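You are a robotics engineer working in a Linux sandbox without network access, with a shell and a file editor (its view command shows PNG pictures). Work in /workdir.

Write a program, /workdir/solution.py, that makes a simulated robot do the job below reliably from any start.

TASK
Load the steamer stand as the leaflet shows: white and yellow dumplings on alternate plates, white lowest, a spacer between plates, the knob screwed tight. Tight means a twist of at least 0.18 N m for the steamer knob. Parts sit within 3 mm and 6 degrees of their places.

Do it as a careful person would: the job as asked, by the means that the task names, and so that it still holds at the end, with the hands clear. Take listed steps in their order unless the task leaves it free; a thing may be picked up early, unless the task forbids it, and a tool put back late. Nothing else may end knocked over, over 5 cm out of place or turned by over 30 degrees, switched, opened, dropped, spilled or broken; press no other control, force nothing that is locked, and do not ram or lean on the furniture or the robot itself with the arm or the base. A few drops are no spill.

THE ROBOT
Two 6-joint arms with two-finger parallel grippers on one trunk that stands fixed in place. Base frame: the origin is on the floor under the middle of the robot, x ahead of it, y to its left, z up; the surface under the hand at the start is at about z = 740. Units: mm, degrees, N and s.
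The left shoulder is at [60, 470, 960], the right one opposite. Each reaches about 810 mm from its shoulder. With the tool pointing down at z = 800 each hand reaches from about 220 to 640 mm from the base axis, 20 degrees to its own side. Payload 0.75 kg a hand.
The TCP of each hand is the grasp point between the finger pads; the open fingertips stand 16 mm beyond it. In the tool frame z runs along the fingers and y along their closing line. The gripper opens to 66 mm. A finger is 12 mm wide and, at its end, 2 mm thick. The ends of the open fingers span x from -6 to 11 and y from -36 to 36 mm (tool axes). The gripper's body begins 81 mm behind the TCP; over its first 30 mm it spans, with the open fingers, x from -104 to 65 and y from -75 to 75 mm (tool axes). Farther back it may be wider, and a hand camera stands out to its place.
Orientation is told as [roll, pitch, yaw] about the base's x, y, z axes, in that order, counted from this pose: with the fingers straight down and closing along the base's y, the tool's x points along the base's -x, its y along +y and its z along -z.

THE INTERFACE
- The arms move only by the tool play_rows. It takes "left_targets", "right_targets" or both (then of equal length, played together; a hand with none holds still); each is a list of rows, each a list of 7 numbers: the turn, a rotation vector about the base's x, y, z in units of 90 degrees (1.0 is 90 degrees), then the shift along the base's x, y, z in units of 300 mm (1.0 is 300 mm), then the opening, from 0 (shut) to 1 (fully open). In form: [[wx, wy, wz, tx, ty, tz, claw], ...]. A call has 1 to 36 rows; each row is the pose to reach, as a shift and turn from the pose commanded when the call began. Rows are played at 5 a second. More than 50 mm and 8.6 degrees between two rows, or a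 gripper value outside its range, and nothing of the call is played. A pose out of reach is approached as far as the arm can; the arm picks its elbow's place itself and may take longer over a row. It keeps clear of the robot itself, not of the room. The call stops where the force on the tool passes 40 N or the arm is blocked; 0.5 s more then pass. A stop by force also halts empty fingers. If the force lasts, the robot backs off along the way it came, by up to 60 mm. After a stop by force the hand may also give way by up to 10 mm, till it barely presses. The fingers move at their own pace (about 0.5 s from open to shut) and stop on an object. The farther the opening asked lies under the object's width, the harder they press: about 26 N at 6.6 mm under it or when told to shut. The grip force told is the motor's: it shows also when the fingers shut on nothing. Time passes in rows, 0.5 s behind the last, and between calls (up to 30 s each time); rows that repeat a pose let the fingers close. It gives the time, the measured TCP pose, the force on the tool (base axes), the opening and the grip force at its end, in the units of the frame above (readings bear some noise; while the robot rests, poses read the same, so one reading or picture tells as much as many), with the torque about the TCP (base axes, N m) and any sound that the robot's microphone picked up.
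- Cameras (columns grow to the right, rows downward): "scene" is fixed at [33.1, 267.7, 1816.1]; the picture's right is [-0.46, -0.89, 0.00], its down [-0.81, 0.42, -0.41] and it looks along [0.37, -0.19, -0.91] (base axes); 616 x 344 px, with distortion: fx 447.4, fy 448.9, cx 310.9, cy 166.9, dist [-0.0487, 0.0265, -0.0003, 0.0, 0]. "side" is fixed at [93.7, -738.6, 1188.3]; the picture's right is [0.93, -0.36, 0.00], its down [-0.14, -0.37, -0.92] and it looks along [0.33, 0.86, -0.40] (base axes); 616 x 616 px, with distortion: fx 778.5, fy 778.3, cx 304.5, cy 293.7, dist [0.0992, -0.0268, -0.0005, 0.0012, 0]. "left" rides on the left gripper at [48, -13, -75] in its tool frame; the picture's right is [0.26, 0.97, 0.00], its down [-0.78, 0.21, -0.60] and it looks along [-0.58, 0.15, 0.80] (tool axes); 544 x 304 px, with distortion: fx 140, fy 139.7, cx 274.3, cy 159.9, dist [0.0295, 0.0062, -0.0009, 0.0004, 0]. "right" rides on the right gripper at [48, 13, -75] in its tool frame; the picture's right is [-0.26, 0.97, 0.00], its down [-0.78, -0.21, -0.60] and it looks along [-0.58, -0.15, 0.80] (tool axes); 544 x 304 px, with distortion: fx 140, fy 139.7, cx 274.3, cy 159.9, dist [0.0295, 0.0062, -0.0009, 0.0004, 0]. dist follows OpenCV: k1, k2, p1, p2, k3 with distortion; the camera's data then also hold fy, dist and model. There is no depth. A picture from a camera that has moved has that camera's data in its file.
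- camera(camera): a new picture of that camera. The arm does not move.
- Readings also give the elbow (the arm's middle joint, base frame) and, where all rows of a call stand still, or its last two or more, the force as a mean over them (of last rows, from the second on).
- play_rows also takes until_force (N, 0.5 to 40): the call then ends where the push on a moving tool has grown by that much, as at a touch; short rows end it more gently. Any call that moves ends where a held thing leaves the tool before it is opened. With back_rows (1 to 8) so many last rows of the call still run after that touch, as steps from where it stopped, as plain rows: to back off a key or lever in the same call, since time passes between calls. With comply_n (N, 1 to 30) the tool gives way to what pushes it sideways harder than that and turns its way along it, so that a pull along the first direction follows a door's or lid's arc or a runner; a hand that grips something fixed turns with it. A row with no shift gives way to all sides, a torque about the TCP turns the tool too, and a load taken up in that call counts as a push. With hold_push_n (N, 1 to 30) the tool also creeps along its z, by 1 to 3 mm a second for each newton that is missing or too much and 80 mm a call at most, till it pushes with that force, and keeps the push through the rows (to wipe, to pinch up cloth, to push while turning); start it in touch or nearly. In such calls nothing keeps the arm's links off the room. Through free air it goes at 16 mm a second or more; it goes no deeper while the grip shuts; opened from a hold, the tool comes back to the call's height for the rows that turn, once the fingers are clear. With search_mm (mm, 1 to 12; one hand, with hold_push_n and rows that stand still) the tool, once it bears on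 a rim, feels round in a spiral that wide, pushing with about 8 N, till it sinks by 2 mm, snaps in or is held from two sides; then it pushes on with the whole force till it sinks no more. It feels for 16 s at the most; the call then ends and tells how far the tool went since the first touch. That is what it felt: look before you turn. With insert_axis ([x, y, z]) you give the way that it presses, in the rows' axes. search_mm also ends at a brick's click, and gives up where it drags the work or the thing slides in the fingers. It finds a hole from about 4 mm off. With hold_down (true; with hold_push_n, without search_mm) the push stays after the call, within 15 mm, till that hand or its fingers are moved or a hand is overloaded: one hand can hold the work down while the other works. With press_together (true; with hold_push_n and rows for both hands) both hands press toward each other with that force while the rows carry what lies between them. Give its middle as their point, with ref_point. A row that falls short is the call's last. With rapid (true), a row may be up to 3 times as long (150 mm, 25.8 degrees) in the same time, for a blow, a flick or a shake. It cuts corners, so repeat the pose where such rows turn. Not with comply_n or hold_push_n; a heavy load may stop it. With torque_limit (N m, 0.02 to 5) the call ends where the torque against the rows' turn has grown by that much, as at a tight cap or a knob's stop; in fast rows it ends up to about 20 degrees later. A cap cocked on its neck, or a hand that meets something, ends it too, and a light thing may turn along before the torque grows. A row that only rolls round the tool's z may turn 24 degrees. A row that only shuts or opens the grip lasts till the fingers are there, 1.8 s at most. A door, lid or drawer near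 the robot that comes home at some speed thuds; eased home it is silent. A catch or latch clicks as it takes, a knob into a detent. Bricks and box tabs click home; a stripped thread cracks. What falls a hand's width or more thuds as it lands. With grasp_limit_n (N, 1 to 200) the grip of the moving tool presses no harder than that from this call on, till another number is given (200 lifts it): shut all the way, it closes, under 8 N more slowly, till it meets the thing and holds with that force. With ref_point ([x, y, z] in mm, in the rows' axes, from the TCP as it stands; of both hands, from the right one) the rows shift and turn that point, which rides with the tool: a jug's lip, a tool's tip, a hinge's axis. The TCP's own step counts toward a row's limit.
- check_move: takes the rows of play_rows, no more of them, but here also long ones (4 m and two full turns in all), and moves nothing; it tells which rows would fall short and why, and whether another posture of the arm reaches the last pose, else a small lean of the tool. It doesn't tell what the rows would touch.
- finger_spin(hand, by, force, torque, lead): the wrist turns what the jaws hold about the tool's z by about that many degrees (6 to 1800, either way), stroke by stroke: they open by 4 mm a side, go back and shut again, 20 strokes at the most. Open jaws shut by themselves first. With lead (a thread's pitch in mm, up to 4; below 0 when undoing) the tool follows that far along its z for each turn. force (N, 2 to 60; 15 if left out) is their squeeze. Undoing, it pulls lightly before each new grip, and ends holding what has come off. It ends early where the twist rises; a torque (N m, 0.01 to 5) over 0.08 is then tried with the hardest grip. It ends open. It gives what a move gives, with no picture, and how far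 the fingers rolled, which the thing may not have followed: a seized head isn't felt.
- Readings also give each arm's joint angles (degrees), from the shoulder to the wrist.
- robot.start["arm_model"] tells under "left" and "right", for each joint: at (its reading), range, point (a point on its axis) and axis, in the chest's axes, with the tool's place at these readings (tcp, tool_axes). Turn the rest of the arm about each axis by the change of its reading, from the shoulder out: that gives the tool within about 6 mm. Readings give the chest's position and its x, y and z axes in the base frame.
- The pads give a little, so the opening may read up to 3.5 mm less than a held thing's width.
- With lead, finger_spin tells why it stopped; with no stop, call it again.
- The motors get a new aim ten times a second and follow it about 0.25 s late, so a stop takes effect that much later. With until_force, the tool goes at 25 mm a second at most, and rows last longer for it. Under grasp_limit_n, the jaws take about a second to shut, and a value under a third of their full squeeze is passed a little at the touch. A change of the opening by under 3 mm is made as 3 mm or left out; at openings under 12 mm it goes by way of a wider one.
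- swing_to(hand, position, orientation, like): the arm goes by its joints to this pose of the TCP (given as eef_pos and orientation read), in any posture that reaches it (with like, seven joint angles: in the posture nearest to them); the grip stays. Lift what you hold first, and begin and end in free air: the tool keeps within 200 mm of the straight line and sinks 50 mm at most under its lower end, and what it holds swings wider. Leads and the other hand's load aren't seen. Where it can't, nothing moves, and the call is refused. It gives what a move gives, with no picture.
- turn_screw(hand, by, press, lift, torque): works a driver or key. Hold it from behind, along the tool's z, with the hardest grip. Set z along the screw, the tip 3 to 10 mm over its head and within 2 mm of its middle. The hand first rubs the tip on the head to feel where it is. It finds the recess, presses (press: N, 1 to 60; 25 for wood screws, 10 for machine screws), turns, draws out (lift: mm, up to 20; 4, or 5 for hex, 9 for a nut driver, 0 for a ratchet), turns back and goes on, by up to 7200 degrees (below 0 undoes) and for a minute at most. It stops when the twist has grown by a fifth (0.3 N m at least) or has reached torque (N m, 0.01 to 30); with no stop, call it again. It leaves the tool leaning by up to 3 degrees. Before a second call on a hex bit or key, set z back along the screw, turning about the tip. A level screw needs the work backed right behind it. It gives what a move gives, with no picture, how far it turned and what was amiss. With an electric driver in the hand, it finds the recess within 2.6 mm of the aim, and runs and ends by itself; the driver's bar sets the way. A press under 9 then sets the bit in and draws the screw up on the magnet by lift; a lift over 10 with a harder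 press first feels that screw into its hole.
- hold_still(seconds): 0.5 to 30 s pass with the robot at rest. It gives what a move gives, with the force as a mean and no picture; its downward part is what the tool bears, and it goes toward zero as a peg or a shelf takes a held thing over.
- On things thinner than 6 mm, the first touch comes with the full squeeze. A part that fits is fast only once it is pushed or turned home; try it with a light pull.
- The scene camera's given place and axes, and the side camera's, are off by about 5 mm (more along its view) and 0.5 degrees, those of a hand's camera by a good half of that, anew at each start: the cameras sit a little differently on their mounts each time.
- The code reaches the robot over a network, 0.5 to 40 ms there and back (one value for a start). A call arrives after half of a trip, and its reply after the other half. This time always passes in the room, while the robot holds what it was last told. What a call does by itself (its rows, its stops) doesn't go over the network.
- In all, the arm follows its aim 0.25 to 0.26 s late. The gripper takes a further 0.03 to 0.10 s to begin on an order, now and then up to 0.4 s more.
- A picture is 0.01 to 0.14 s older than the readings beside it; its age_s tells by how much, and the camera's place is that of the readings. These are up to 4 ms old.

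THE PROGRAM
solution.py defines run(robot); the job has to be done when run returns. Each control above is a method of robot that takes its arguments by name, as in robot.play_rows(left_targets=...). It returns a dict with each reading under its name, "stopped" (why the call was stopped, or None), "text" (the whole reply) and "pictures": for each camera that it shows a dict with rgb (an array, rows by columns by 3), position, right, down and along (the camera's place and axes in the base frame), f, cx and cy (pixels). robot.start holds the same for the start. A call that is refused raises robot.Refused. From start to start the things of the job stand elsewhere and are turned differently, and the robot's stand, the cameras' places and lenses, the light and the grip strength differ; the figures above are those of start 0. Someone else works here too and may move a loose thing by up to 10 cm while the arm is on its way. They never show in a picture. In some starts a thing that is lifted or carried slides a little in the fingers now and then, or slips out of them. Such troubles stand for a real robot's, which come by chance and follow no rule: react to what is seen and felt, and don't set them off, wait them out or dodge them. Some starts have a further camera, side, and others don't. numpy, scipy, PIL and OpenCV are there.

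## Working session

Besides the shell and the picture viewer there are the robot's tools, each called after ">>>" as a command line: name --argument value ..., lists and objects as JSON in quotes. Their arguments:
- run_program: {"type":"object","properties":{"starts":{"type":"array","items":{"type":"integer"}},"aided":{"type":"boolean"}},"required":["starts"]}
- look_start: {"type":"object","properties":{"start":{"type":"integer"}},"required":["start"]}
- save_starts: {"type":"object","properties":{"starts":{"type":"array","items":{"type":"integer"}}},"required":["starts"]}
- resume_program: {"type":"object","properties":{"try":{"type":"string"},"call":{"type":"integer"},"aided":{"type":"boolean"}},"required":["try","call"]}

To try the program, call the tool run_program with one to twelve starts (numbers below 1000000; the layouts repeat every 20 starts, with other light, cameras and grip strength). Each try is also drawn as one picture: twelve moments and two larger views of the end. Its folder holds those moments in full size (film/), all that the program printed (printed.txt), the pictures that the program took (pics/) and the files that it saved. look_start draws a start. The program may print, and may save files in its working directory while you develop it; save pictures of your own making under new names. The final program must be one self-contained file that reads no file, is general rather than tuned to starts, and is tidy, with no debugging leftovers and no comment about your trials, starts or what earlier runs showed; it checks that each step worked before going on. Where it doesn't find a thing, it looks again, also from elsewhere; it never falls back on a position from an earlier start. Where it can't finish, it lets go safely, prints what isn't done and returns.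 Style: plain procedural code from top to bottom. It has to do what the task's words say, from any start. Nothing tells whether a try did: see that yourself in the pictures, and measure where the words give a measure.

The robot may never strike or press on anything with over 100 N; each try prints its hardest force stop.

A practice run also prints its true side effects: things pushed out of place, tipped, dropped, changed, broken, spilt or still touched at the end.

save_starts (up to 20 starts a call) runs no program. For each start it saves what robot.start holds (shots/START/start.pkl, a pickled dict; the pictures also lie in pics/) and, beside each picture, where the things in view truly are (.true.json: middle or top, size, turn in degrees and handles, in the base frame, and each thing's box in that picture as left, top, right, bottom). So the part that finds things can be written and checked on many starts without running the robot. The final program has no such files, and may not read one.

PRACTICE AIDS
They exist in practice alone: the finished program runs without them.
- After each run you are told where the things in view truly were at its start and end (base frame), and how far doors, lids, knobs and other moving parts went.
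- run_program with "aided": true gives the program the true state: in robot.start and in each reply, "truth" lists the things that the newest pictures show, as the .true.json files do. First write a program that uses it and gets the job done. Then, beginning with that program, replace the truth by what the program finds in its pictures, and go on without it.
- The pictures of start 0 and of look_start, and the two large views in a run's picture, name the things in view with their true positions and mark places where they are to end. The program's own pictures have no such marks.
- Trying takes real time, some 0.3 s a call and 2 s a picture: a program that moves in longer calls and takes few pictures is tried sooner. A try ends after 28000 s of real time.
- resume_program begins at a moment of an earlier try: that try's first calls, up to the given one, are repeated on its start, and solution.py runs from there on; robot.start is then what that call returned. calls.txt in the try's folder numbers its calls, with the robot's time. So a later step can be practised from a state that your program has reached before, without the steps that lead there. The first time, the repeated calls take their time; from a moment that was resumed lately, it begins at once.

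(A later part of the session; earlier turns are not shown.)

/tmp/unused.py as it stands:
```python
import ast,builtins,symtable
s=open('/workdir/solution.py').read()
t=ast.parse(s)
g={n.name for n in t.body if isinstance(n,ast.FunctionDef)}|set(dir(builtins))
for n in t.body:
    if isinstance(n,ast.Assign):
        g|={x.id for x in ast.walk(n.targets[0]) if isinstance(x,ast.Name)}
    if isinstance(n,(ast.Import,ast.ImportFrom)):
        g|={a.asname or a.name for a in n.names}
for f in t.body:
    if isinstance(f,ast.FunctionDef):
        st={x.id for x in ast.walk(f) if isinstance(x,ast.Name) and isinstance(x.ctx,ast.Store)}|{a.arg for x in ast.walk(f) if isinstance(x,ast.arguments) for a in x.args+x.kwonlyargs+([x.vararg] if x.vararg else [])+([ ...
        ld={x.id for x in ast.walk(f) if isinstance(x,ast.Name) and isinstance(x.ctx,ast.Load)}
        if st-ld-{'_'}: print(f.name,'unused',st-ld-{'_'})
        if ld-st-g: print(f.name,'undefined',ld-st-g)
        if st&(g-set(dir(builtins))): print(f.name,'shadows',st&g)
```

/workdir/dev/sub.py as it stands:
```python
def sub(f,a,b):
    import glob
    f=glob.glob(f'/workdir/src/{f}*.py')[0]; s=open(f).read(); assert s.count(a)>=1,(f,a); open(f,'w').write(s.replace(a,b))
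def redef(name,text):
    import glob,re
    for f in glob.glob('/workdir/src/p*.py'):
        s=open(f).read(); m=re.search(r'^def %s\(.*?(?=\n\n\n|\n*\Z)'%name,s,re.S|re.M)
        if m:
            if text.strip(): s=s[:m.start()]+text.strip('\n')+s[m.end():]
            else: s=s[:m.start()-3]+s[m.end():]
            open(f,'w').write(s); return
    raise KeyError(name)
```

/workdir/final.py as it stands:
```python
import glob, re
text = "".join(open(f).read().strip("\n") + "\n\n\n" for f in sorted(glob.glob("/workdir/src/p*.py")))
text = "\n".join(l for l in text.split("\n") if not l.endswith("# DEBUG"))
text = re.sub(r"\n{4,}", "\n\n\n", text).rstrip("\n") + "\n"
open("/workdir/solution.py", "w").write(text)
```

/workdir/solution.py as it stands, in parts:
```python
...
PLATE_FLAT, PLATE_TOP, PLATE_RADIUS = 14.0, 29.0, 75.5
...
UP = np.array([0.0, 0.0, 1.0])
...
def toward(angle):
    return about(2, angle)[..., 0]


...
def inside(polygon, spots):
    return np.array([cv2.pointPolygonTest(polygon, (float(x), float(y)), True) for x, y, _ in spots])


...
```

```bash
cd /workdir && cat > /tmp/ed3.py <<'EOF'
import sys; sys.path.insert(0,'dev')
from sub import sub, redef
sub('p1','    roll = np.degrees(np.arctan2(rest[..., 0, 1], rest[..., 0, 2]))','    spin = np.degrees(np.arctan2(rest[..., 0, 1], rest[..., 0, 2]))')
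sub('p1','-side * twist, bend, -side * roll], -1)','-side * twist, bend, -side * spin], -1)')
sub('p2','radius * toward(middle + aside) + PLATE_FLAT * UP for middle in','radius * toward(between + aside) + PLATE_FLAT * UP for between in')
sub('p2','    inside = np.interp(ray','    depth = np.interp(ray')
sub('p2','points[inside.max(0) < 0.15]','points[depth.max(0) < 0.15]')
sub('p2','''    middle = strength[:, 1:-1]
    peaks[:, 1:-1] = middle * (middle >= strength[:, :-2]) * (middle >= strength[:, 2:])''','''    inner = strength[:, 1:-1]
    peaks[:, 1:-1] = inner * (inner >= strength[:, :-2]) * (inner >= strength[:, 2:])''')
sub('p4','''    for move in np.diff(path, axis=0):
        slack.append(np.clip(slack[-1] + move / 0.04, -1, 1))''','''    for step in np.diff(path, axis=0):
        slack.append(np.clip(slack[-1] + step / 0.04, -1, 1))''')
EOF
python /tmp/ed3.py; python final.py; python /tmp/unused.py; cat dev/off.py; (python dev/sim.py 0 3 7 & python dev/sim.py 9 11 17 & wait); python final.py; grep -c DEBUG solution.py; grep -n 'LOG\|open(\|pickle' solution.py; md5sum solution.py
```

```text
"""offline helpers: load the sources, replay recorded pictures"""
import pickle, glob, numpy as np, cv2, types, json
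np.set_printoptions(suppress=True,precision=2,linewidth=200)
for f in sorted(glob.glob('/workdir/src/p*.py')): exec(compile(open(f).read(),f,'exec'))
LOG=[]
def fake_init():
    STATE.clear()
    for h in HANDS: STATE[h]={'mounts':[],'holds':None,'errors':np.zeros(18)}
    STATE['parts']=[]; STATE['sightings']=[]; STATE['marks']=[]
def fake_look(r,cam):
    for h in HANDS:
        STATE[h]['joints']=inverse(h,frame(r[h+'_eef_pos'],Rotation.from_euler('xyz',r[h+'_orientation'],degrees=True).as_matrix()@about(1,180)))
        STATE[h]['width']=r[h+'_grip_width']
    STATE['robot']=types.SimpleNamespace(camera=lambda camera:r)
    v=look(cam); v['raw']=r['pictures'][cam]['rgb']; return v
def overlay(v,items,centre=None,half=40,size=400,gamma=.8):
    if centre is None: centre=outline(*items[0],v)[1].mean(0)
    Z=size/2/half; M=np.array([[1/Z,0,centre[0]-half],[0,1/Z,centre[1]-half]])
    im=cv2.warpAffine(v['raw'],M,(size,size),flags=cv2.INTER_CUBIC|cv2.WARP_INVERSE_MAP); im=(255*(im/255.)**gamma).astype(np.uint8)
    fr=cv2.warpAffine(v['free'],M,(size,size),flags=cv2.INTER_LINEAR|cv2.WARP_INVERSE_MAP)
    im[fr<.5,2]=np.minimum(im[fr<.5,2].astype(int)+45,255)
    for k,p in items:
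        for u in (outline(k,p,v)[1]-centre+half)*Z:
            if abs(u).max()<5000: cv2.circle(im,(int(round(u[0])),int(round(u[1]))),1,(255,0,0),-1)
    return im
def sheet(ims,n,name='v/a.png'):
    ims=list(ims)
    while len(ims)%n: ims.append(ims[0]*0)
    cv2.imwrite('/workdir/'+name,np.vstack([np.hstack(ims[i:i+n]) for i in range(0,len(ims),n)])[...,::-1])
def logviews(run,cams=('left','right')):
    L=pickle.load(open(sorted(glob.glob(f'/workdir/runs/{run}*/log.pkl'),key=len)[0],'rb')); fake_init(); last=L[0][2]; out=[]
    for i,(name,kw,r,st) in enumerate(L):
        if 'left_eef_pos' in r: last=r
        if name!='camera' or kw['camera'] not in cams: continue
        [STATE[h].update(errors=st[h]['errors']) for h in HANDS]; v=fake_look({**last,**r},kw['camera']); v['call']=i; v['st']=st; v['truth']=r.get('truth'); out.append(v)
    return L,out
def label(im,t):
    im=im.copy(); cv2.putText(im,str(t),(3,14),0,.45,(255,255,0),1); return im
def surveyed(run):
    """views of a run's first survey, with the final calibration and state"""
    L,V=logviews(run); 
    k=next(i for i,v in enumerate(V) if i>=24); st=V[k]['st']
    if 'full' in st: STATE.update(st['full'])
    else: STATE['parts']=st['parts']; [STATE[h].update(errors=st[h]['errors']) for h in HANDS]
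    for v in V[:24]: v['pose']=camera_pose(v,STATE[v['hand']]['errors'])
    return V[:24]
9 True [418. -37.] [428. -77.] R537 kn30 st47 PL47 sp47 wh42 wh30 wh30 PL47 sp20 ye47 ye20 ye20 PL47 sp30 wh30 wh30 wh30 PL47 ye37 ye30 ye20 kn0 t9 [] []
0 True [385.  61.] [380.  36.] R598 ST47 PL47 SP47 WH37 wh30 wh30 PL47 SP47 ye47 ye37 ye30 PL37 sp37 wh42 wh37 wh30 PL30 ye47 ye30 ye37 KN0 t10 [] []
11 True [ 508. -148.] [448. -98.] R537 sp30 st47 pl47 sp47 wh47 wh30 wh30 PL47 sp30 ye42 ye30 ye20 PL47 sp10 wh37 wh30 wh30 PL47 ye37 ye30 ye20 kn0 t8 [] []
3 True [406.  -3.] [416. -68.] R537 st47 PL47 SP47 wh37 wh30 wh30 PL47 sp20 ye37 ye30 ye20 PL47 sp30 wh37 wh30 wh30 PL47 ye37 ye30 ye20 kn0 t8 [] []
17 True [565. -18.] [405. -43.] R549 kn20 SP20 SP30 sp30 st47 PL47 sp47 wh37 wh30 wh20 PL47 SP37 ye37 ye37 ye42 PL47 SP37 wh20 wh10 wh20 PL42 ye37 ye30 ye37 kn0 t9 [] []
7 True [498.  16.] [403. -54.] R539 SP20 kn20 st47 PL47 SP47 wh37 wh30 wh30 PL47 SP37 ye37 ye30 ye20 PL42 SP42 wh30 wh30 wh30 PL47 ye42 ye20 ye20 kn0 t9 [] []
0
578876bfe92c4a5b8b2131407f07dc7c  solution.py
```

>>> run_program --starts '[63,68,69,71,72,73,74,75,76,77,79,86]'

```text
start 63: the program ran to its end; ended at 1219 s after 812 calls; force stops 0; side effects: none; picture: runs/032_start63/film.png
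truly, at the start (base frame, mm): steamer stand middle [459.0, 15.0, 826.0], turned -108.0 degrees; steamer plate middle [298.0, 212.0, 754.0], turned -95.0 degrees; white dumpling middle [381.0, -208.0, 759.0], turned 30.0 degrees; white dumpling middle [386.0, -268.0, 759.0], turned 56.0 degrees; white dumpling middle [390.0, -325.0, 759.0], turned -46.0 degrees; brass spacer middle [267.0, 94.0, 750.0], turned -78.0 degrees; steamer plate middle [498.0, 225.0, 754.0], turned -65.0 degrees; yellow dumpling middle [494.0, -199.0, 759.0], turned 8.0 degrees; yellow dumpling middle [499.0, -255.0, 759.0], turned -152.0 degrees; yellow dumpling middle [505.0, -314.0, 759.0], turned 128.0 degrees; brass spacer middle [305.0, 35.0, 750.0], turned -87.0 degrees; steamer plate middle [308.0, 422.0, 754.0], turned -37.0 degrees; white dumpling middle [438.0, -204.0, 759.0], turned -117.0 degrees; white dumpling middle [442.0, -260.0, 759.0], turned 18.0 degrees; white dumpling middle [446.0, -318.0, 759.0], turned 57.0 degrees; brass spacer middle [262.0, 25.0, 750.0], turned -99.0 degrees
truly, at the end (base frame, mm): steamer stand middle [416.0, -66.0, 826.0], turned -122.0 degrees; steamer plate middle [416.0, -67.0, 889.0], turned -19.0 degrees; white dumpling middle [388.0, -35.0, 768.0], turned 97.0 degrees; white dumpling middle [457.0, -58.0, 852.0], turned 126.0 degrees; white dumpling middle [402.0, -106.0, 852.0], turned -136.0 degrees; brass spacer middle [416.0, -67.0, 872.0], turned -109.0 degrees; steamer plate middle [416.0, -67.0, 847.0], turned -80.0 degrees; yellow dumpling middle [431.0, -27.0, 810.0], turned -110.0 degrees; yellow dumpling middle [375.0, -75.0, 810.0], turned -138.0 degrees; yellow dumpling middle [443.0, -98.0, 894.0], turned 177.0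 degrees; brass spacer middle [416.0, -67.0, 788.0], turned -58.0 degrees; steamer plate middle [416.0, -66.0, 805.0], turned 101.0 degrees; white dumpling middle [458.0, -59.0, 768.0], turned -116.0 degrees; white dumpling middle [401.0, -108.0, 768.0], turned -23.0 degrees; white dumpling middle [388.0, -34.0, 852.0], turned 118.0 degrees; brass spacer middle [416.0, -66.0, 830.0], turned -126.0 degrees
Mishap: the white dumpling is not where it should be.
Mishap: the plate is not where it should be.
The steamer is loaded and its knob is tight.

start 68: the program ran to its end; ended at 1224 s after 873 calls; force stops 0; side effects: none; picture: runs/032_start68/film.png
truly, at the start (base frame, mm): steamer stand middle [524.0, -31.0, 826.0], turned -75.0 degrees; steamer plate middle [416.0, 175.0, 754.0], turned -90.0 degrees; white dumpling middle [503.0, -198.0, 759.0], turned 6.0 degrees; white dumpling middle [483.0, -254.0, 759.0], turned 32.0 degrees; white dumpling middle [462.0, -307.0, 759.0], turned -71.0 degrees; brass spacer middle [328.0, -49.0, 750.0], turned -83.0 degrees; steamer plate middle [598.0, 175.0, 754.0], turned -65.0 degrees; yellow dumpling middle [610.0, -235.0, 759.0], turned -17.0 degrees; yellow dumpling middle [591.0, -289.0, 759.0], turned -176.0 degrees; yellow dumpling middle [572.0, -345.0, 759.0], turned 104.0 degrees; brass spacer middle [416.0, -67.0, 750.0], turned -79.0 degrees; steamer plate middle [414.0, 360.0, 754.0], turned -36.0 degrees; white dumpling middle [556.0, -217.0, 759.0], turned -141.0 degrees; white dumpling middle [537.0, -270.0, 759.0], turned -7.0 degrees; white dumpling middle [517.0, -324.0, 759.0], turned 33.0 degrees; brass spacer middle [398.0, 30.0, 750.0], turned 103.0 degrees
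truly, at the end (base frame, mm): steamer stand middle [428.0, -81.0, 826.0], turned -79.0 degrees; steamer plate middle [428.0, -81.0, 805.0], turned -73.0 degrees; white dumpling middle [437.0, -39.0, 768.0], turned 0.0 degrees; white dumpling middle [387.0, -94.0, 768.0], turned 75.0 degrees; white dumpling middle [456.0, -113.0, 852.0], turned -127.0 degrees; brass spacer middle [428.0, -81.0, 830.0], turned -87.0 degrees; steamer plate middle [428.0, -81.0, 847.0], turned -133.0 degrees; yellow dumpling middle [471.0, -69.0, 810.0], turned 43.0 degrees; yellow dumpling middle [397.0, -53.0, 810.0], turned -147.0 degrees; yellow dumpling middle [418.0, -124.0, 810.0], turned 120.0 degrees; brass spacer middle [428.0, -81.0, 872.0], turned -85.0 degrees; steamer plate middle [427.0, -81.0, 763.0], turned -133.0 degrees; white dumpling middle [458.0, -110.0, 768.0], turned -118.0 degrees; white dumpling middle [437.0, -43.0, 852.0], turned 4.0 degrees; white dumpling middle [386.0, -95.0, 852.0], turned 69.0 degrees; brass spacer middle [428.0, -81.0, 788.0], turned 76.0 degrees
The steamer is loaded and its knob is tight.

start 69: the program ran to its end; ended at 1261 s after 853 calls; force stops 0; side effects: none; picture: runs/032_start69/film.png
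truly, at the start (base frame, mm): steamer stand middle [419.0, -40.0, 826.0], turned -98.0 degrees; steamer plate middle [308.0, 171.0, 754.0], turned -93.0 degrees; white dumpling middle [363.0, -259.0, 759.0], turned 14.0 degrees; white dumpling middle [352.0, -318.0, 759.0], turned 40.0 degrees; white dumpling middle [340.0, -373.0, 759.0], turned -62.0 degrees; brass spacer middle [245.0, 15.0, 750.0], turned -65.0 degrees; steamer plate middle [498.0, 175.0, 754.0], turned -65.0 degrees; yellow dumpling middle [474.0, -280.0, 759.0], turned -8.0 degrees; yellow dumpling middle [464.0, -335.0, 759.0], turned -167.0 degrees; yellow dumpling middle [454.0, -393.0, 759.0], turned 112.0 degrees; brass spacer middle [311.0, -24.0, 750.0], turned -105.0 degrees; steamer plate middle [316.0, 354.0, 754.0], turned -37.0 degrees; white dumpling middle [419.0, -270.0, 759.0], turned -132.0 degrees; white dumpling middle [408.0, -325.0, 759.0], turned 2.0 degrees; white dumpling middle [397.0, -381.0, 759.0], turned 42.0 degrees; brass spacer middle [340.0, -149.0, 750.0], turned 95.0 degrees
truly, at the end (base frame, mm): steamer stand middle [426.0, -89.0, 826.0], turned -98.0 degrees; steamer plate middle [426.0, -89.0, 763.0], turned -15.0 degrees; white dumpling middle [456.0, -120.0, 768.0], turned -37.0 degrees; white dumpling middle [385.0, -102.0, 768.0], turned 99.0 degrees; white dumpling middle [385.0, -100.0, 852.0], turned 40.0 degrees; brass spacer middle [426.0, -88.0, 872.0], turned -97.0 degrees; steamer plate middle [426.0, -88.0, 889.0], turned 164.0 degrees; yellow dumpling middle [469.0, -77.0, 810.0], turned 140.0 degrees; yellow dumpling middle [416.0, -131.0, 810.0], turned -98.0 degrees; yellow dumpling middle [396.0, -58.0, 894.0], turned -171.0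 degrees; brass spacer middle [426.0, -88.0, 830.0], turned -116.0 degrees; steamer plate middle [426.0, -88.0, 847.0], turned -136.0 degrees; white dumpling middle [438.0, -48.0, 768.0], turned -143.0 degrees; white dumpling middle [438.0, -49.0, 852.0], turned -52.0 degrees; white dumpling middle [457.0, -119.0, 852.0], turned -41.0 degrees; brass spacer middle [426.0, -89.0, 788.0], turned 132.0 degrees
Mishap: the knob is not where it should be.
Mishap: the plate jams on the rod.
The steamer is loaded and its knob is tight.

start 71: the program ran to its end; ended at 1283 s after 880 calls; force stops 0; side effects: none; picture: runs/032_start71/film.png
truly, at the start (base frame, mm): steamer stand middle [503.0, -145.0, 826.0], turned -86.0 degrees; steamer plate middle [366.0, 75.0, 754.0], turned -90.0 degrees; white dumpling middle [343.0, -408.0, 759.0], turned 48.0 degrees; white dumpling middle [366.0, -463.0, 759.0], turned 74.0 degrees; white dumpling middle [387.0, -516.0, 759.0], turned -28.0 degrees; brass spacer middle [301.0, -42.0, 750.0], turned -150.0 degrees; steamer plate middle [593.0, 59.0, 754.0], turned -82.0 degrees; yellow dumpling middle [447.0, -364.0, 759.0], turned 26.0 degrees; yellow dumpling middle [469.0, -416.0, 759.0], turned -134.0 degrees; yellow dumpling middle [493.0, -470.0, 759.0], turned 146.0 degrees; brass spacer middle [428.0, -34.0, 750.0], turned -73.0 degrees; steamer plate middle [362.0, 267.0, 754.0], turned -40.0 degrees; white dumpling middle [395.0, -386.0, 759.0], turned -99.0 degrees; white dumpling middle [416.0, -439.0, 759.0], turned 36.0 degrees; white dumpling middle [438.0, -492.0, 759.0], turned 75.0 degrees; brass spacer middle [330.0, -170.0, 750.0], turned -3.0 degrees
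truly, at the end (base frame, mm): steamer stand middle [445.0, -102.0, 826.0], turned -83.0 degrees; steamer plate middle [445.0, -102.0, 763.0], turned -134.0 degrees; white dumpling middle [475.0, -131.0, 768.0], turned -24.0 degrees; white dumpling middle [455.0, -59.0, 852.0], turned 65.0 degrees; white dumpling middle [404.0, -114.0, 852.0], turned 76.0 degrees; brass spacer middle [445.0, -102.0, 872.0], turned -170.0 degrees; steamer plate middle [445.0, -101.0, 889.0], turned -75.0 degrees; yellow dumpling middle [416.0, -72.0, 810.0], turned 98.0 degrees; yellow dumpling middle [487.0, -92.0, 894.0], turned -55.0 degrees; yellow dumpling middle [433.0, -142.0, 894.0], turned -155.0 degrees; brass spacer middle [445.0, -102.0, 830.0], turned 175.0 degrees; steamer plate middle [445.0, -101.0, 847.0], turned -135.0 degrees; white dumpling middle [455.0, -59.0, 768.0], turned -30.0 degrees; white dumpling middle [404.0, -114.0, 768.0], turned 122.0 degrees; white dumpling middle [473.0, -132.0, 852.0], turned -5.0 degrees; brass spacer middle [445.0, -102.0, 788.0], turned -37.0 degrees
Mishap: the white dumpling is not where it should be.
Mishap: the white dumpling is not where it should be.
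The steamer is loaded and its knob is tight.

start 72: the program ran to its end; ended at 1056 s after 732 calls; force stops 0; side effects: none; picture: runs/032_start72/film.png
truly, at the start (base frame, mm): steamer stand middle [472.0, 29.0, 826.0], turned -101.0 degrees; steamer plate middle [366.0, 225.0, 754.0], turned -90.0 degrees; white dumpling middle [384.0, -237.0, 759.0], turned 54.0 degrees; white dumpling middle [413.0, -289.0, 759.0], turned 80.0 degrees; white dumpling middle [438.0, -340.0, 759.0], turned -23.0 degrees; brass spacer middle [294.0, 20.0, 750.0], turned -74.0 degrees; steamer plate middle [548.0, 225.0, 754.0], turned -65.0 degrees; yellow dumpling middle [483.0, -183.0, 759.0], turned 31.0 degrees; yellow dumpling middle [511.0, -232.0, 759.0], turned -128.0 degrees; yellow dumpling middle [539.0, -284.0, 759.0], turned 152.0 degrees; brass spacer middle [319.0, 100.0, 750.0], turned 70.0 degrees; steamer plate middle [366.0, 436.0, 754.0], turned -41.0 degrees; white dumpling middle [434.0, -210.0, 759.0], turned -93.0 degrees; white dumpling middle [461.0, -260.0, 759.0], turned 41.0 degrees; white dumpling middle [488.0, -311.0, 759.0], turned 81.0 degrees; brass spacer middle [361.0, 50.0, 750.0], turned -103.0 degrees
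truly, at the end (base frame, mm): steamer stand middle [416.0, -83.0, 826.0], turned -111.0 degrees; steamer plate middle [416.0, -83.0, 763.0], turned 164.0 degrees; white dumpling middle [387.0, -53.0, 768.0], turned 101.0 degrees; white dumpling middle [458.0, -72.0, 852.0], turned 146.0 degrees; white dumpling middle [404.0, -124.0, 852.0], turned 54.0 degrees; brass spacer middle [416.0, -83.0, 830.0], turned -87.0 degrees; steamer plate middle [416.0, -83.0, 889.0], turned -136.0 degrees; yellow dumpling middle [428.0, -41.0, 810.0], turned -95.0 degrees; yellow dumpling middle [373.0, -94.0, 810.0], turned -104.0 degrees; yellow dumpling middle [445.0, -114.0, 894.0], turned 177.0 degrees; brass spacer middle [416.0, -83.0, 872.0], turned 47.0 degrees; steamer plate middle [416.0, -83.0, 805.0], turned -136.0 degrees; white dumpling middle [457.0, -73.0, 768.0], turned -88.0 degrees; white dumpling middle [403.0, -124.0, 768.0], turned 29.0 degrees; white dumpling middle [386.0, -51.0, 852.0], turned 138.0 degrees; brass spacer middle [416.0, -83.0, 788.0], turned -157.0 degrees
The steamer is loaded and its knob is tight.

start 73: the program ran to its end; ended at 1375 s after 918 calls; force stops 0; side effects: none; picture: runs/032_start73/film.png
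truly, at the start (base frame, mm): steamer stand middle [530.0, -54.0, 826.0], turned 43.0 degrees; steamer plate middle [407.0, 166.0, 754.0], turned -84.0 degrees; white dumpling middle [430.0, -238.0, 759.0], turned 13.0 degrees; white dumpling middle [418.0, -296.0, 759.0], turned 39.0 degrees; white dumpling middle [405.0, -351.0, 759.0], turned -63.0 degrees; brass spacer middle [341.0, 41.0, 750.0], turned -58.0 degrees; steamer plate middle [622.0, 159.0, 754.0], turned -65.0 degrees; yellow dumpling middle [541.0, -261.0, 759.0], turned -9.0 degrees; yellow dumpling middle [530.0, -316.0, 759.0], turned -168.0 degrees; yellow dumpling middle [518.0, -374.0, 759.0], turned 111.0 degrees; brass spacer middle [408.0, -15.0, 750.0], turned -70.0 degrees; steamer plate middle [405.0, 355.0, 754.0], turned -40.0 degrees; white dumpling middle [486.0, -250.0, 759.0], turned -133.0 degrees; white dumpling middle [473.0, -305.0, 759.0], turned 1.0 degrees; white dumpling middle [461.0, -361.0, 759.0], turned 41.0 degrees; brass spacer middle [338.0, -53.0, 750.0], turned -92.0 degrees
truly, at the end (base frame, mm): steamer stand middle [441.0, -100.0, 826.0], turned 42.0 degrees; steamer plate middle [441.0, -100.0, 847.0], turned -140.0 degrees; white dumpling middle [455.0, -61.0, 768.0], turned 29.0 degrees; white dumpling middle [398.0, -108.0, 768.0], turned 80.0 degrees; white dumpling middle [400.0, -108.0, 852.0], turned 14.0 degrees; brass spacer middle [441.0, -100.0, 872.0], turned -85.0 degrees; steamer plate middle [441.0, -100.0, 889.0], turned 158.0 degrees; yellow dumpling middle [483.0, -92.0, 810.0], turned 18.0 degrees; yellow dumpling middle [427.0, -140.0, 810.0], turned -120.0 degrees; yellow dumpling middle [413.0, -69.0, 894.0], turned 166.0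 degrees; brass spacer middle [441.0, -100.0, 830.0], turned -59.0 degrees; steamer plate middle [441.0, -100.0, 763.0], turned -140.0 degrees; white dumpling middle [467.0, -133.0, 768.0], turned -139.0 degrees; white dumpling middle [455.0, -61.0, 852.0], turned -61.0 degrees; white dumpling middle [468.0, -132.0, 852.0], turned -42.0 degrees; brass spacer middle [441.0, -100.0, 788.0], turned -66.0 degrees
Mishap: the knob is not where it should be.
Mishap: the plate slipped out of the fingers.
Mishap: the plate sits too badly in the fingers.
Mishap: the plate slipped out of the fingers.
The steamer is loaded and its knob is tight.

start 74: the program ran to its end; ended at 1156 s after 769 calls; force stops 0; side effects: none; picture: runs/032_start74/film.png
truly, at the start (base frame, mm): steamer stand middle [426.0, -49.0, 826.0], turned -60.0 degrees; steamer plate middle [306.0, 169.0, 754.0], turned -95.0 degrees; white dumpling middle [407.0, -224.0, 759.0], turned -1.0 degrees; white dumpling middle [381.0, -278.0, 759.0], turned 25.0 degrees; white dumpling middle [355.0, -328.0, 759.0], turned -77.0 degrees; brass spacer middle [264.0, 55.0, 750.0], turned -80.0 degrees; steamer plate middle [513.0, 164.0, 754.0], turned -70.0 degrees; yellow dumpling middle [509.0, -273.0, 759.0], turned -23.0 degrees; yellow dumpling middle [485.0, -324.0, 759.0], turned 178.0 degrees; yellow dumpling middle [459.0, -377.0, 759.0], turned 97.0 degrees; brass spacer middle [305.0, 55.0, 750.0], turned -103.0 degrees; steamer plate middle [310.0, 384.0, 754.0], turned -40.0 degrees; white dumpling middle [458.0, -249.0, 759.0], turned -147.0 degrees; white dumpling middle [433.0, -299.0, 759.0], turned -13.0 degrees; white dumpling middle [407.0, -351.0, 759.0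], turned 27.0 degrees; brass spacer middle [248.0, -22.0, 750.0], turned -67.0 degrees
truly, at the end (base frame, mm): steamer stand middle [415.0, -76.0, 826.0], turned -60.0 degrees; steamer plate middle [415.0, -77.0, 889.0], turned -6.0 degrees; white dumpling middle [380.0, -51.0, 768.0], turned 40.0 degrees; white dumpling middle [454.0, -58.0, 768.0], turned -167.0 degrees; white dumpling middle [380.0, -52.0, 852.0], turned 0.0 degrees; brass spacer middle [415.0, -76.0, 872.0], turned 136.0 degrees; steamer plate middle [415.0, -76.0, 805.0], turned -124.0 degrees; yellow dumpling middle [419.0, -32.0, 810.0], turned -4.0 degrees; yellow dumpling middle [375.0, -96.0, 810.0], turned -176.0 degrees; yellow dumpling middle [451.0, -101.0, 894.0], turned 174.0 degrees; brass spacer middle [416.0, -76.0, 788.0], turned -96.0 degrees; steamer plate middle [416.0, -76.0, 847.0], turned 175.0 degrees; white dumpling middle [412.0, -118.0, 768.0], turned -140.0 degrees; white dumpling middle [455.0, -58.0, 852.0], turned 54.0 degrees; white dumpling middle [410.0, -120.0, 852.0], turned -7.0 degrees; brass spacer middle [415.0, -77.0, 830.0], turned -130.0 degrees
Mishap: the spacer slipped out of the fingers.
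Mishap: the spacer slipped out of the fingers.
The steamer is loaded and its knob is tight.

start 75: the program ran to its end; ended at 1252 s after 852 calls; force stops 0; side effects: none; picture: runs/032_start75/film.png
truly, at the start (base frame, mm): steamer stand middle [550.0, 32.0, 826.0], turned -81.0 degrees; steamer plate middle [416.0, 225.0, 754.0], turned -90.0 degrees; white dumpling middle [455.0, -188.0, 759.0], turned 14.0 degrees; white dumpling middle [443.0, -246.0, 759.0], turned 40.0 degrees; white dumpling middle [430.0, -301.0, 759.0], turned -63.0 degrees; brass spacer middle [369.0, 123.0, 750.0], turned 159.0 degrees; steamer plate middle [604.0, 220.0, 754.0], turned -71.0 degrees; yellow dumpling middle [565.0, -210.0, 759.0], turned -9.0 degrees; yellow dumpling middle [554.0, -266.0, 759.0], turned -168.0 degrees; yellow dumpling middle [543.0, -324.0, 759.0], turned 112.0 degrees; brass spacer middle [440.0, -78.0, 750.0], turned -110.0 degrees; steamer plate middle [415.0, 429.0, 754.0], turned -45.0 degrees; white dumpling middle [510.0, -200.0, 759.0], turned -133.0 degrees; white dumpling middle [498.0, -255.0, 759.0], turned 1.0 degrees; white dumpling middle [486.0, -311.0, 759.0], turned 41.0 degrees; brass spacer middle [424.0, 23.0, 750.0], turned -63.0 degrees
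truly, at the end (base frame, mm): steamer stand middle [405.0, -64.0, 826.0], turned -82.0 degrees; steamer plate middle [406.0, -64.0, 763.0], turned -138.0 degrees; white dumpling middle [419.0, -21.0, 768.0], turned 7.0 degrees; white dumpling middle [363.0, -73.0, 768.0], turned 68.0 degrees; white dumpling middle [433.0, -96.0, 852.0], turned -126.0 degrees; brass spacer middle [405.0, -64.0, 872.0], turned 99.0 degrees; steamer plate middle [405.0, -64.0, 847.0], turned -138.0 degrees; yellow dumpling middle [448.0, -53.0, 810.0], turned 29.0 degrees; yellow dumpling middle [378.0, -33.0, 810.0], turned -151.0 degrees; yellow dumpling middle [378.0, -34.0, 894.0], turned 170.0 degrees; brass spacer middle [406.0, -64.0, 788.0], turned -126.0 degrees; steamer plate middle [406.0, -64.0, 805.0], turned 162.0 degrees; white dumpling middle [435.0, -96.0, 768.0], turned -135.0 degrees; white dumpling middle [420.0, -25.0, 852.0], turned 0.0 degrees; white dumpling middle [363.0, -74.0, 852.0], turned 80.0 degrees; brass spacer middle [406.0, -64.0, 830.0], turned -82.0 degrees
Mishap: the yellow dumpling is not where it should be.
The steamer is loaded and its knob is tight.

start 76: the program ran to its end; ended at 973 s after 671 calls; force stops 0; side effects: none; picture: runs/032_start76/film.png
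truly, at the start (base frame, mm): steamer stand middle [419.0, 24.0, 826.0], turned -93.0 degrees; steamer plate middle [266.0, 225.0, 754.0], turned -90.0 degrees; white dumpling middle [309.0, -120.0, 759.0], turned 23.0 degrees; white dumpling middle [307.0, -180.0, 759.0], turned 49.0 degrees; white dumpling middle [303.0, -236.0, 759.0], turned -53.0 degrees; brass spacer middle [265.0, 65.0, 750.0], turned 23.0 degrees; steamer plate middle [454.0, 226.0, 754.0], turned -71.0 degrees; yellow dumpling middle [422.0, -124.0, 759.0], turned 1.0 degrees; yellow dumpling middle [420.0, -181.0, 759.0], turned -159.0 degrees; yellow dumpling middle [419.0, -240.0, 759.0], turned 121.0 degrees; brass spacer middle [316.0, 69.0, 750.0], turned -115.0 degrees; steamer plate middle [266.0, 405.0, 754.0], turned -40.0 degrees; white dumpling middle [366.0, -123.0, 759.0], turned -124.0 degrees; white dumpling middle [363.0, -179.0, 759.0], turned 11.0 degrees; white dumpling middle [360.0, -236.0, 759.0], turned 50.0 degrees; brass spacer middle [222.0, -9.0, 750.0], turned -61.0 degrees
truly, at the end (base frame, mm): steamer stand middle [373.0, 41.0, 826.0], turned -97.0 degrees; steamer plate middle [373.0, 41.0, 805.0], turned -66.0 degrees; white dumpling middle [408.0, 16.0, 768.0], turned -21.0 degrees; white dumpling middle [378.0, 83.0, 852.0], turned -16.0 degrees; white dumpling middle [336.0, 25.0, 852.0], turned -149.0 degrees; brass spacer middle [373.0, 41.0, 830.0], turned 4.0 degrees; steamer plate middle [374.0, 41.0, 763.0], turned -126.0 degrees; yellow dumpling middle [340.0, 67.0, 810.0], turned 35.0 degrees; yellow dumpling middle [413.0, 59.0, 810.0], turned -23.0 degrees; yellow dumpling middle [338.0, 67.0, 894.0], turned -173.0 degrees; brass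 spacer middle [373.0, 41.0, 872.0], turned -98.0 degrees; steamer plate middle [373.0, 41.0, 847.0], turned -5.0 degrees; white dumpling middle [377.0, 84.0, 768.0], turned -166.0 degrees; white dumpling middle [334.0, 24.0, 768.0], turned -34.0 degrees; white dumpling middle [408.0, 16.0, 852.0], turned -64.0 degrees; brass spacer middle [374.0, 41.0, 788.0], turned -51.0 degrees
The steamer is loaded and its knob is tight.

start 77: the program ran to its end; ended at 1549 s after 985 calls; force stops 1, the hardest at 40 N; side effects: none; picture: runs/032_start77/film.png
truly, at the start (base frame, mm): steamer stand middle [566.0, -9.0, 826.0], turned -89.0 degrees; steamer plate middle [416.0, 175.0, 754.0], turned -90.0 degrees; white dumpling middle [478.0, -149.0, 759.0], turned 27.0 degrees; white dumpling middle [480.0, -209.0, 759.0], turned 53.0 degrees; white dumpling middle [481.0, -265.0, 759.0], turned -49.0 degrees; brass spacer middle [462.0, -64.0, 750.0], turned -65.0 degrees; steamer plate middle [594.0, 171.0, 754.0], turned -70.0 degrees; yellow dumpling middle [591.0, -144.0, 759.0], turned 5.0 degrees; yellow dumpling middle [593.0, -201.0, 759.0], turned -155.0 degrees; yellow dumpling middle [596.0, -260.0, 759.0], turned 125.0 degrees; brass spacer middle [359.0, 19.0, 750.0], turned -61.0 degrees; steamer plate middle [416.0, 355.0, 754.0], turned -40.0 degrees; white dumpling middle [535.0, -147.0, 759.0], turned -119.0 degrees; white dumpling middle [536.0, -204.0, 759.0], turned 15.0 degrees; white dumpling middle [538.0, -261.0, 759.0], turned 55.0 degrees; brass spacer middle [452.0, 25.0, 750.0], turned -125.0 degrees
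truly, at the end (base frame, mm): steamer stand middle [419.0, -31.0, 826.0], turned -96.0 degrees; steamer plate middle [419.0, -31.0, 763.0], turned -75.0 degrees; white dumpling middle [389.0, 0.0, 768.0], turned 50.0 degrees; white dumpling middle [408.0, -73.0, 768.0], turned 87.0 degrees; white dumpling middle [387.0, -1.0, 852.0], turned 5.0 degrees; brass spacer middle [419.0, -31.0, 788.0], turned -64.0 degrees; steamer plate middle [419.0, -31.0, 847.0], turned -75.0 degrees; yellow dumpling middle [450.0, -60.0, 810.0], turned 30.0 degrees; yellow dumpling middle [429.0, 9.0, 810.0], turned -163.0 degrees; yellow dumpling middle [451.0, -60.0, 894.0], turned 118.0 degrees; brass spacer middle [419.0, -31.0, 830.0], turned -17.0 degrees; steamer plate middle [419.0, -31.0, 805.0], turned -134.0 degrees; white dumpling middle [461.0, -18.0, 768.0], turned 3.0 degrees; white dumpling middle [459.0, -21.0, 852.0], turned 48.0 degrees; white dumpling middle [407.0, -73.0, 852.0], turned 90.0 degrees; brass spacer middle [419.0, -31.0, 872.0], turned -123.0 degrees
Mishap: the stand is not where it should be.
Mishap: the hand does not get where it should.
Mishap: the hand is held up on its way down.
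Mishap: the hand is held up on its way down.
Mishap: the hand is held up on its way down.
Mishap: the hand is held up on its way down.
Mishap: the hand is held up on its way down.
Mishap: the hand is held up on its way down.
Mishap: stopped in row 3 (right hand): the force on the tool passed its limit at 40 N (the readings are from after the stop); the commanded pose is now the measured one.
Mishap: the hand is held up on its way down.
Not done: the knob is not tight. Still to go on the stand: nothing

start 79: the program ran to its end; ended at 1417 s after 978 calls; force stops 0; side effects: none; picture: runs/032_start79/film.png
truly, at the start (base frame, mm): steamer stand middle [514.0, 45.0, 826.0], turned -102.0 degrees; steamer plate middle [360.0, 263.0, 754.0], turned -92.0 degrees; white dumpling middle [371.0, -128.0, 759.0], turned 4.0 degrees; white dumpling middle [349.0, -184.0, 759.0], turned 30.0 degrees; white dumpling middle [328.0, -237.0, 759.0], turned -72.0 degrees; brass spacer middle [382.0, 66.0, 750.0], turned -129.0 degrees; steamer plate middle [547.0, 264.0, 754.0], turned -70.0 degrees; yellow dumpling middle [476.0, -169.0, 759.0], turned -18.0 degrees; yellow dumpling middle [456.0, -222.0, 759.0], turned -177.0 degrees; yellow dumpling middle [436.0, -277.0, 759.0], turned 102.0 degrees; brass spacer middle [384.0, 112.0, 750.0], turned -93.0 degrees; steamer plate middle [353.0, 468.0, 754.0], turned -40.0 degrees; white dumpling middle [423.0, -149.0, 759.0], turned -142.0 degrees; white dumpling middle [403.0, -202.0, 759.0], turned -8.0 degrees; white dumpling middle [382.0, -255.0, 759.0], turned 32.0 degrees; brass spacer middle [390.0, -32.0, 750.0], turned -83.0 degrees
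truly, at the end (base frame, mm): steamer stand middle [345.0, 18.0, 826.0], turned -104.0 degrees; steamer plate middle [345.0, 18.0, 763.0], turned -59.0 degrees; white dumpling middle [381.0, 42.0, 768.0], turned -47.0 degrees; white dumpling middle [345.0, -26.0, 768.0], turned -32.0 degrees; white dumpling middle [308.0, 39.0, 852.0], turned 17.0 degrees; brass spacer middle [345.0, 18.0, 830.0], turned -111.0 degrees; steamer plate middle [345.0, 18.0, 805.0], turned -120.0 degrees; yellow dumpling middle [345.0, 60.0, 810.0], turned -9.0 degrees; yellow dumpling middle [381.0, -3.0, 810.0], turned 151.0 degrees; yellow dumpling middle [382.0, -4.0, 894.0], turned 29.0 degrees; brass spacer middle [345.0, 18.0, 788.0], turned -80.0 degrees; steamer plate middle [345.0, 18.0, 847.0], turned 180.0 degrees; white dumpling middle [383.0, 39.0, 852.0], turned 52.0 degrees; white dumpling middle [307.0, 40.0, 768.0], turned 11.0 degrees; white dumpling middle [344.0, -26.0, 852.0], turned 101.0 degrees; brass spacer middle [345.0, 18.0, 872.0], turned -88.0 degrees
Mishap: the white dumpling is not where it should be.
The steamer is loaded and its knob is tight.

start 86: the program ran to its end; ended at 1166 s after 781 calls; force stops 0; side effects: none; picture: runs/032_start86/film.png
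truly, at the start (base frame, mm): steamer stand middle [546.0, -39.0, 826.0], turned -70.0 degrees; steamer plate middle [416.0, 175.0, 754.0], turned -90.0 degrees; white dumpling middle [446.0, -287.0, 759.0], turned 51.0 degrees; white dumpling middle [472.0, -341.0, 759.0], turned 77.0 degrees; white dumpling middle [495.0, -393.0, 759.0], turned -25.0 degrees; brass spacer middle [333.0, 16.0, 750.0], turned -99.0 degrees; steamer plate middle [598.0, 175.0, 754.0], turned -65.0 degrees; yellow dumpling middle [548.0, -238.0, 759.0], turned 29.0 degrees; yellow dumpling middle [572.0, -289.0, 759.0], turned -131.0 degrees; yellow dumpling middle [599.0, -341.0, 759.0], turned 149.0 degrees; brass spacer middle [431.0, -49.0, 750.0], turned -63.0 degrees; steamer plate middle [411.0, 383.0, 754.0], turned -44.0 degrees; white dumpling middle [497.0, -263.0, 759.0], turned -96.0 degrees; white dumpling middle [521.0, -314.0, 759.0], turned 39.0 degrees; white dumpling middle [546.0, -366.0, 759.0], turned 78.0 degrees; brass spacer middle [396.0, 35.0, 750.0], turned -111.0 degrees
truly, at the end (base frame, mm): steamer stand middle [445.0, -99.0, 826.0], turned -70.0 degrees; steamer plate middle [445.0, -99.0, 805.0], turned -79.0 degrees; white dumpling middle [473.0, -130.0, 768.0], turned 40.0 degrees; white dumpling middle [458.0, -59.0, 852.0], turned 17.0 degrees; white dumpling middle [402.0, -106.0, 852.0], turned 14.0 degrees; brass spacer middle [445.0, -99.0, 872.0], turned -66.0 degrees; steamer plate middle [445.0, -99.0, 889.0], turned -78.0 degrees; yellow dumpling middle [487.0, -90.0, 810.0], turned 59.0 degrees; yellow dumpling middle [432.0, -141.0, 810.0], turned -111.0 degrees; yellow dumpling middle [415.0, -68.0, 894.0], turned 180.0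 degrees; brass spacer middle [445.0, -99.0, 788.0], turned -31.0 degrees; steamer plate middle [445.0, -99.0, 763.0], turned -139.0 degrees; white dumpling middle [458.0, -60.0, 768.0], turned -74.0 degrees; white dumpling middle [402.0, -107.0, 768.0], turned 70.0 degrees; white dumpling middle [473.0, -132.0, 852.0], turned 119.0 degrees; brass spacer middle [445.0, -99.0, 830.0], turned -131.0 degrees
Mishap: the spacer is not where it should be.
The steamer is loaded and its knob is tight.
```

```bash
cd /workdir && md5sum solution.py && cp solution.py /tmp/solution_032.py && ls runs/032_start77 runs/032_start77/film && ls runs/032_start77/pics | wc -l && cat runs/032_start77/printed.txt && tail -n 130 runs/032_start77/calls.txt | cut -c1-200
```

```text
578876bfe92c4a5b8b2131407f07dc7c  solution.py
runs/032_start77:
calls.txt
film
film.png
pics
printed.txt
solution.py

runs/032_start77/film:
00_0s.png
01_45s.png
02_110s.png
03_197s.png
04_278s.png
05_385s.png
06_534s.png
07_734s.png
08_955s.png
09_1182s.png
10_1387s.png
11_1549s.png
440
Mishap: the stand is not where it should be.
Mishap: the hand does not get where it should.
Mishap: the hand is held up on its way down.
Mishap: the hand is held up on its way down.
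Mishap: the hand is held up on its way down.
Mishap: the hand is held up on its way down.
Mishap: the hand is held up on its way down.
Mishap: the hand is held up on its way down.
Mishap: stopped in row 3 (right hand): the force on the tool passed its limit at 40 N (the readings are from after the stop); the commanded pose is now the measured one.
Mishap: the hand is held up on its way down.
Not done: the knob is not tight. Still to go on the stand: nothing
856 1308.6 s play_rows
857 1308.6 s camera
858 1309.9 s play_rows
859 1313.4 s play_rows
860 1314.5 s play_rows
861 1314.6 s camera
862 1316.2 s play_rows
863 1320.0 s play_rows
864 1321.1 s play_rows
865 1321.1 s camera
866 1322.3 s play_rows
867 1323.5 s play_rows
868 1324.6 s play_rows
869 1327.8 s play_rows
870 1333.3 s play_rows
871 1334.5 s play_rows
872 1334.5 s camera
873 1335.7 s play_rows
874 1341.2 s play_rows
875 1347.0 s play_rows
876 1348.2 s play_rows
877 1348.2 s camera
878 1349.7 s play_rows
879 1351.8 s play_rows
880 1353.8 s play_rows
881 1353.8 s camera
882 1355.5 s play_rows
883 1359.3 s play_rows
884 1360.6 s play_rows
885 1360.6 s camera
886 1362.5 s play_rows
887 1366.1 s play_rows
888 1367.2 s play_rows
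889 1367.2 s camera
890 1368.5 s play_rows
891 1369.6 s play_rows
892 1370.8 s play_rows
893 1375.1 s play_rows
894 1380.9 s play_rows
895 1380.9 s camera
896 1386.7 s play_rows
897 1392.3 s play_rows
898 1393.5 s play_rows
899 1393.5 s camera
900 1395.0 s play_rows
901 1397.5 s play_rows
902 1398.7 s play_rows
903 1398.7 s camera
904 1400.0 s play_rows
905 1403.7 s play_rows
906 1404.8 s play_rows
907 1404.9 s camera
908 1406.9 s play_rows
909 1409.8 s play_rows
910 1411.0 s play_rows
911 1411.0 s camera
912 1412.2 s play_rows
913 1413.3 s play_rows
914 1414.5 s play_rows
915 1417.6 s play_rows
916 1423.2 s play_rows
917 1424.3 s play_rows
918 1424.4 s camera
919 1425.5 s play_rows
920 1431.1 s play_rows
921 1436.9 s play_rows
922 1436.9 s camera
923 1438.4 s play_rows
924 1440.5 s play_rows
925 1442.0 s play_rows
926 1442.0 s camera
927 1443.3 s play_rows
928 1447.0 s play_rows
929 1447.0 s camera
930 1448.7 s play_rows
931 1451.7 s play_rows
932 1452.8 s play_rows
933 1452.8 s camera
934 1454.0 s play_rows
935 1455.2 s play_rows
936 1456.3 s play_rows
937 1459.9 s play_rows
938 1465.4 s play_rows
939 1466.6 s play_rows
940 1466.6 s camera
941 1467.8 s play_rows
942 1473.3 s play_rows
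943 1479.1 s play_rows
944 1480.3 s play_rows
945 1480.3 s camera
946 1481.8 s play_rows
947 1483.9 s play_rows
948 1485.9 s play_rows
949 1485.9 s camera
950 1487.6 s play_rows
951 1491.3 s play_rows
952 1492.7 s play_rows
953 1492.7 s camera
954 1494.5 s play_rows
955 1497.0 s play_rows
956 1498.2 s play_rows
957 1498.2 s camera
958 1499.4 s play_rows
959 1500.9 s play_rows
960 1502.1 s play_rows
961 1503.3 s play_rows
962 1506.3 s play_rows
963 1507.4 s play_rows
964 1513.0 s play_rows
965 1513.0 s camera
966 1518.6 s play_rows
967 1524.3 s play_rows
968 1525.5 s play_rows
969 1525.5 s camera
970 1527.0 s play_rows
971 1529.3 s play_rows
972 1530.6 s play_rows
973 1530.7 s camera
974 1531.9 s play_rows
975 1535.6 s play_rows
976 1536.8 s play_rows
977 1536.8 s camera
978 1538.4 s play_rows
979 1540.8 s play_rows
980 1541.9 s play_rows
981 1541.9 s camera
982 1543.2 s play_rows
983 1544.3 s play_rows
984 1545.5 s play_rows
985 1548.6 s play_rows
```

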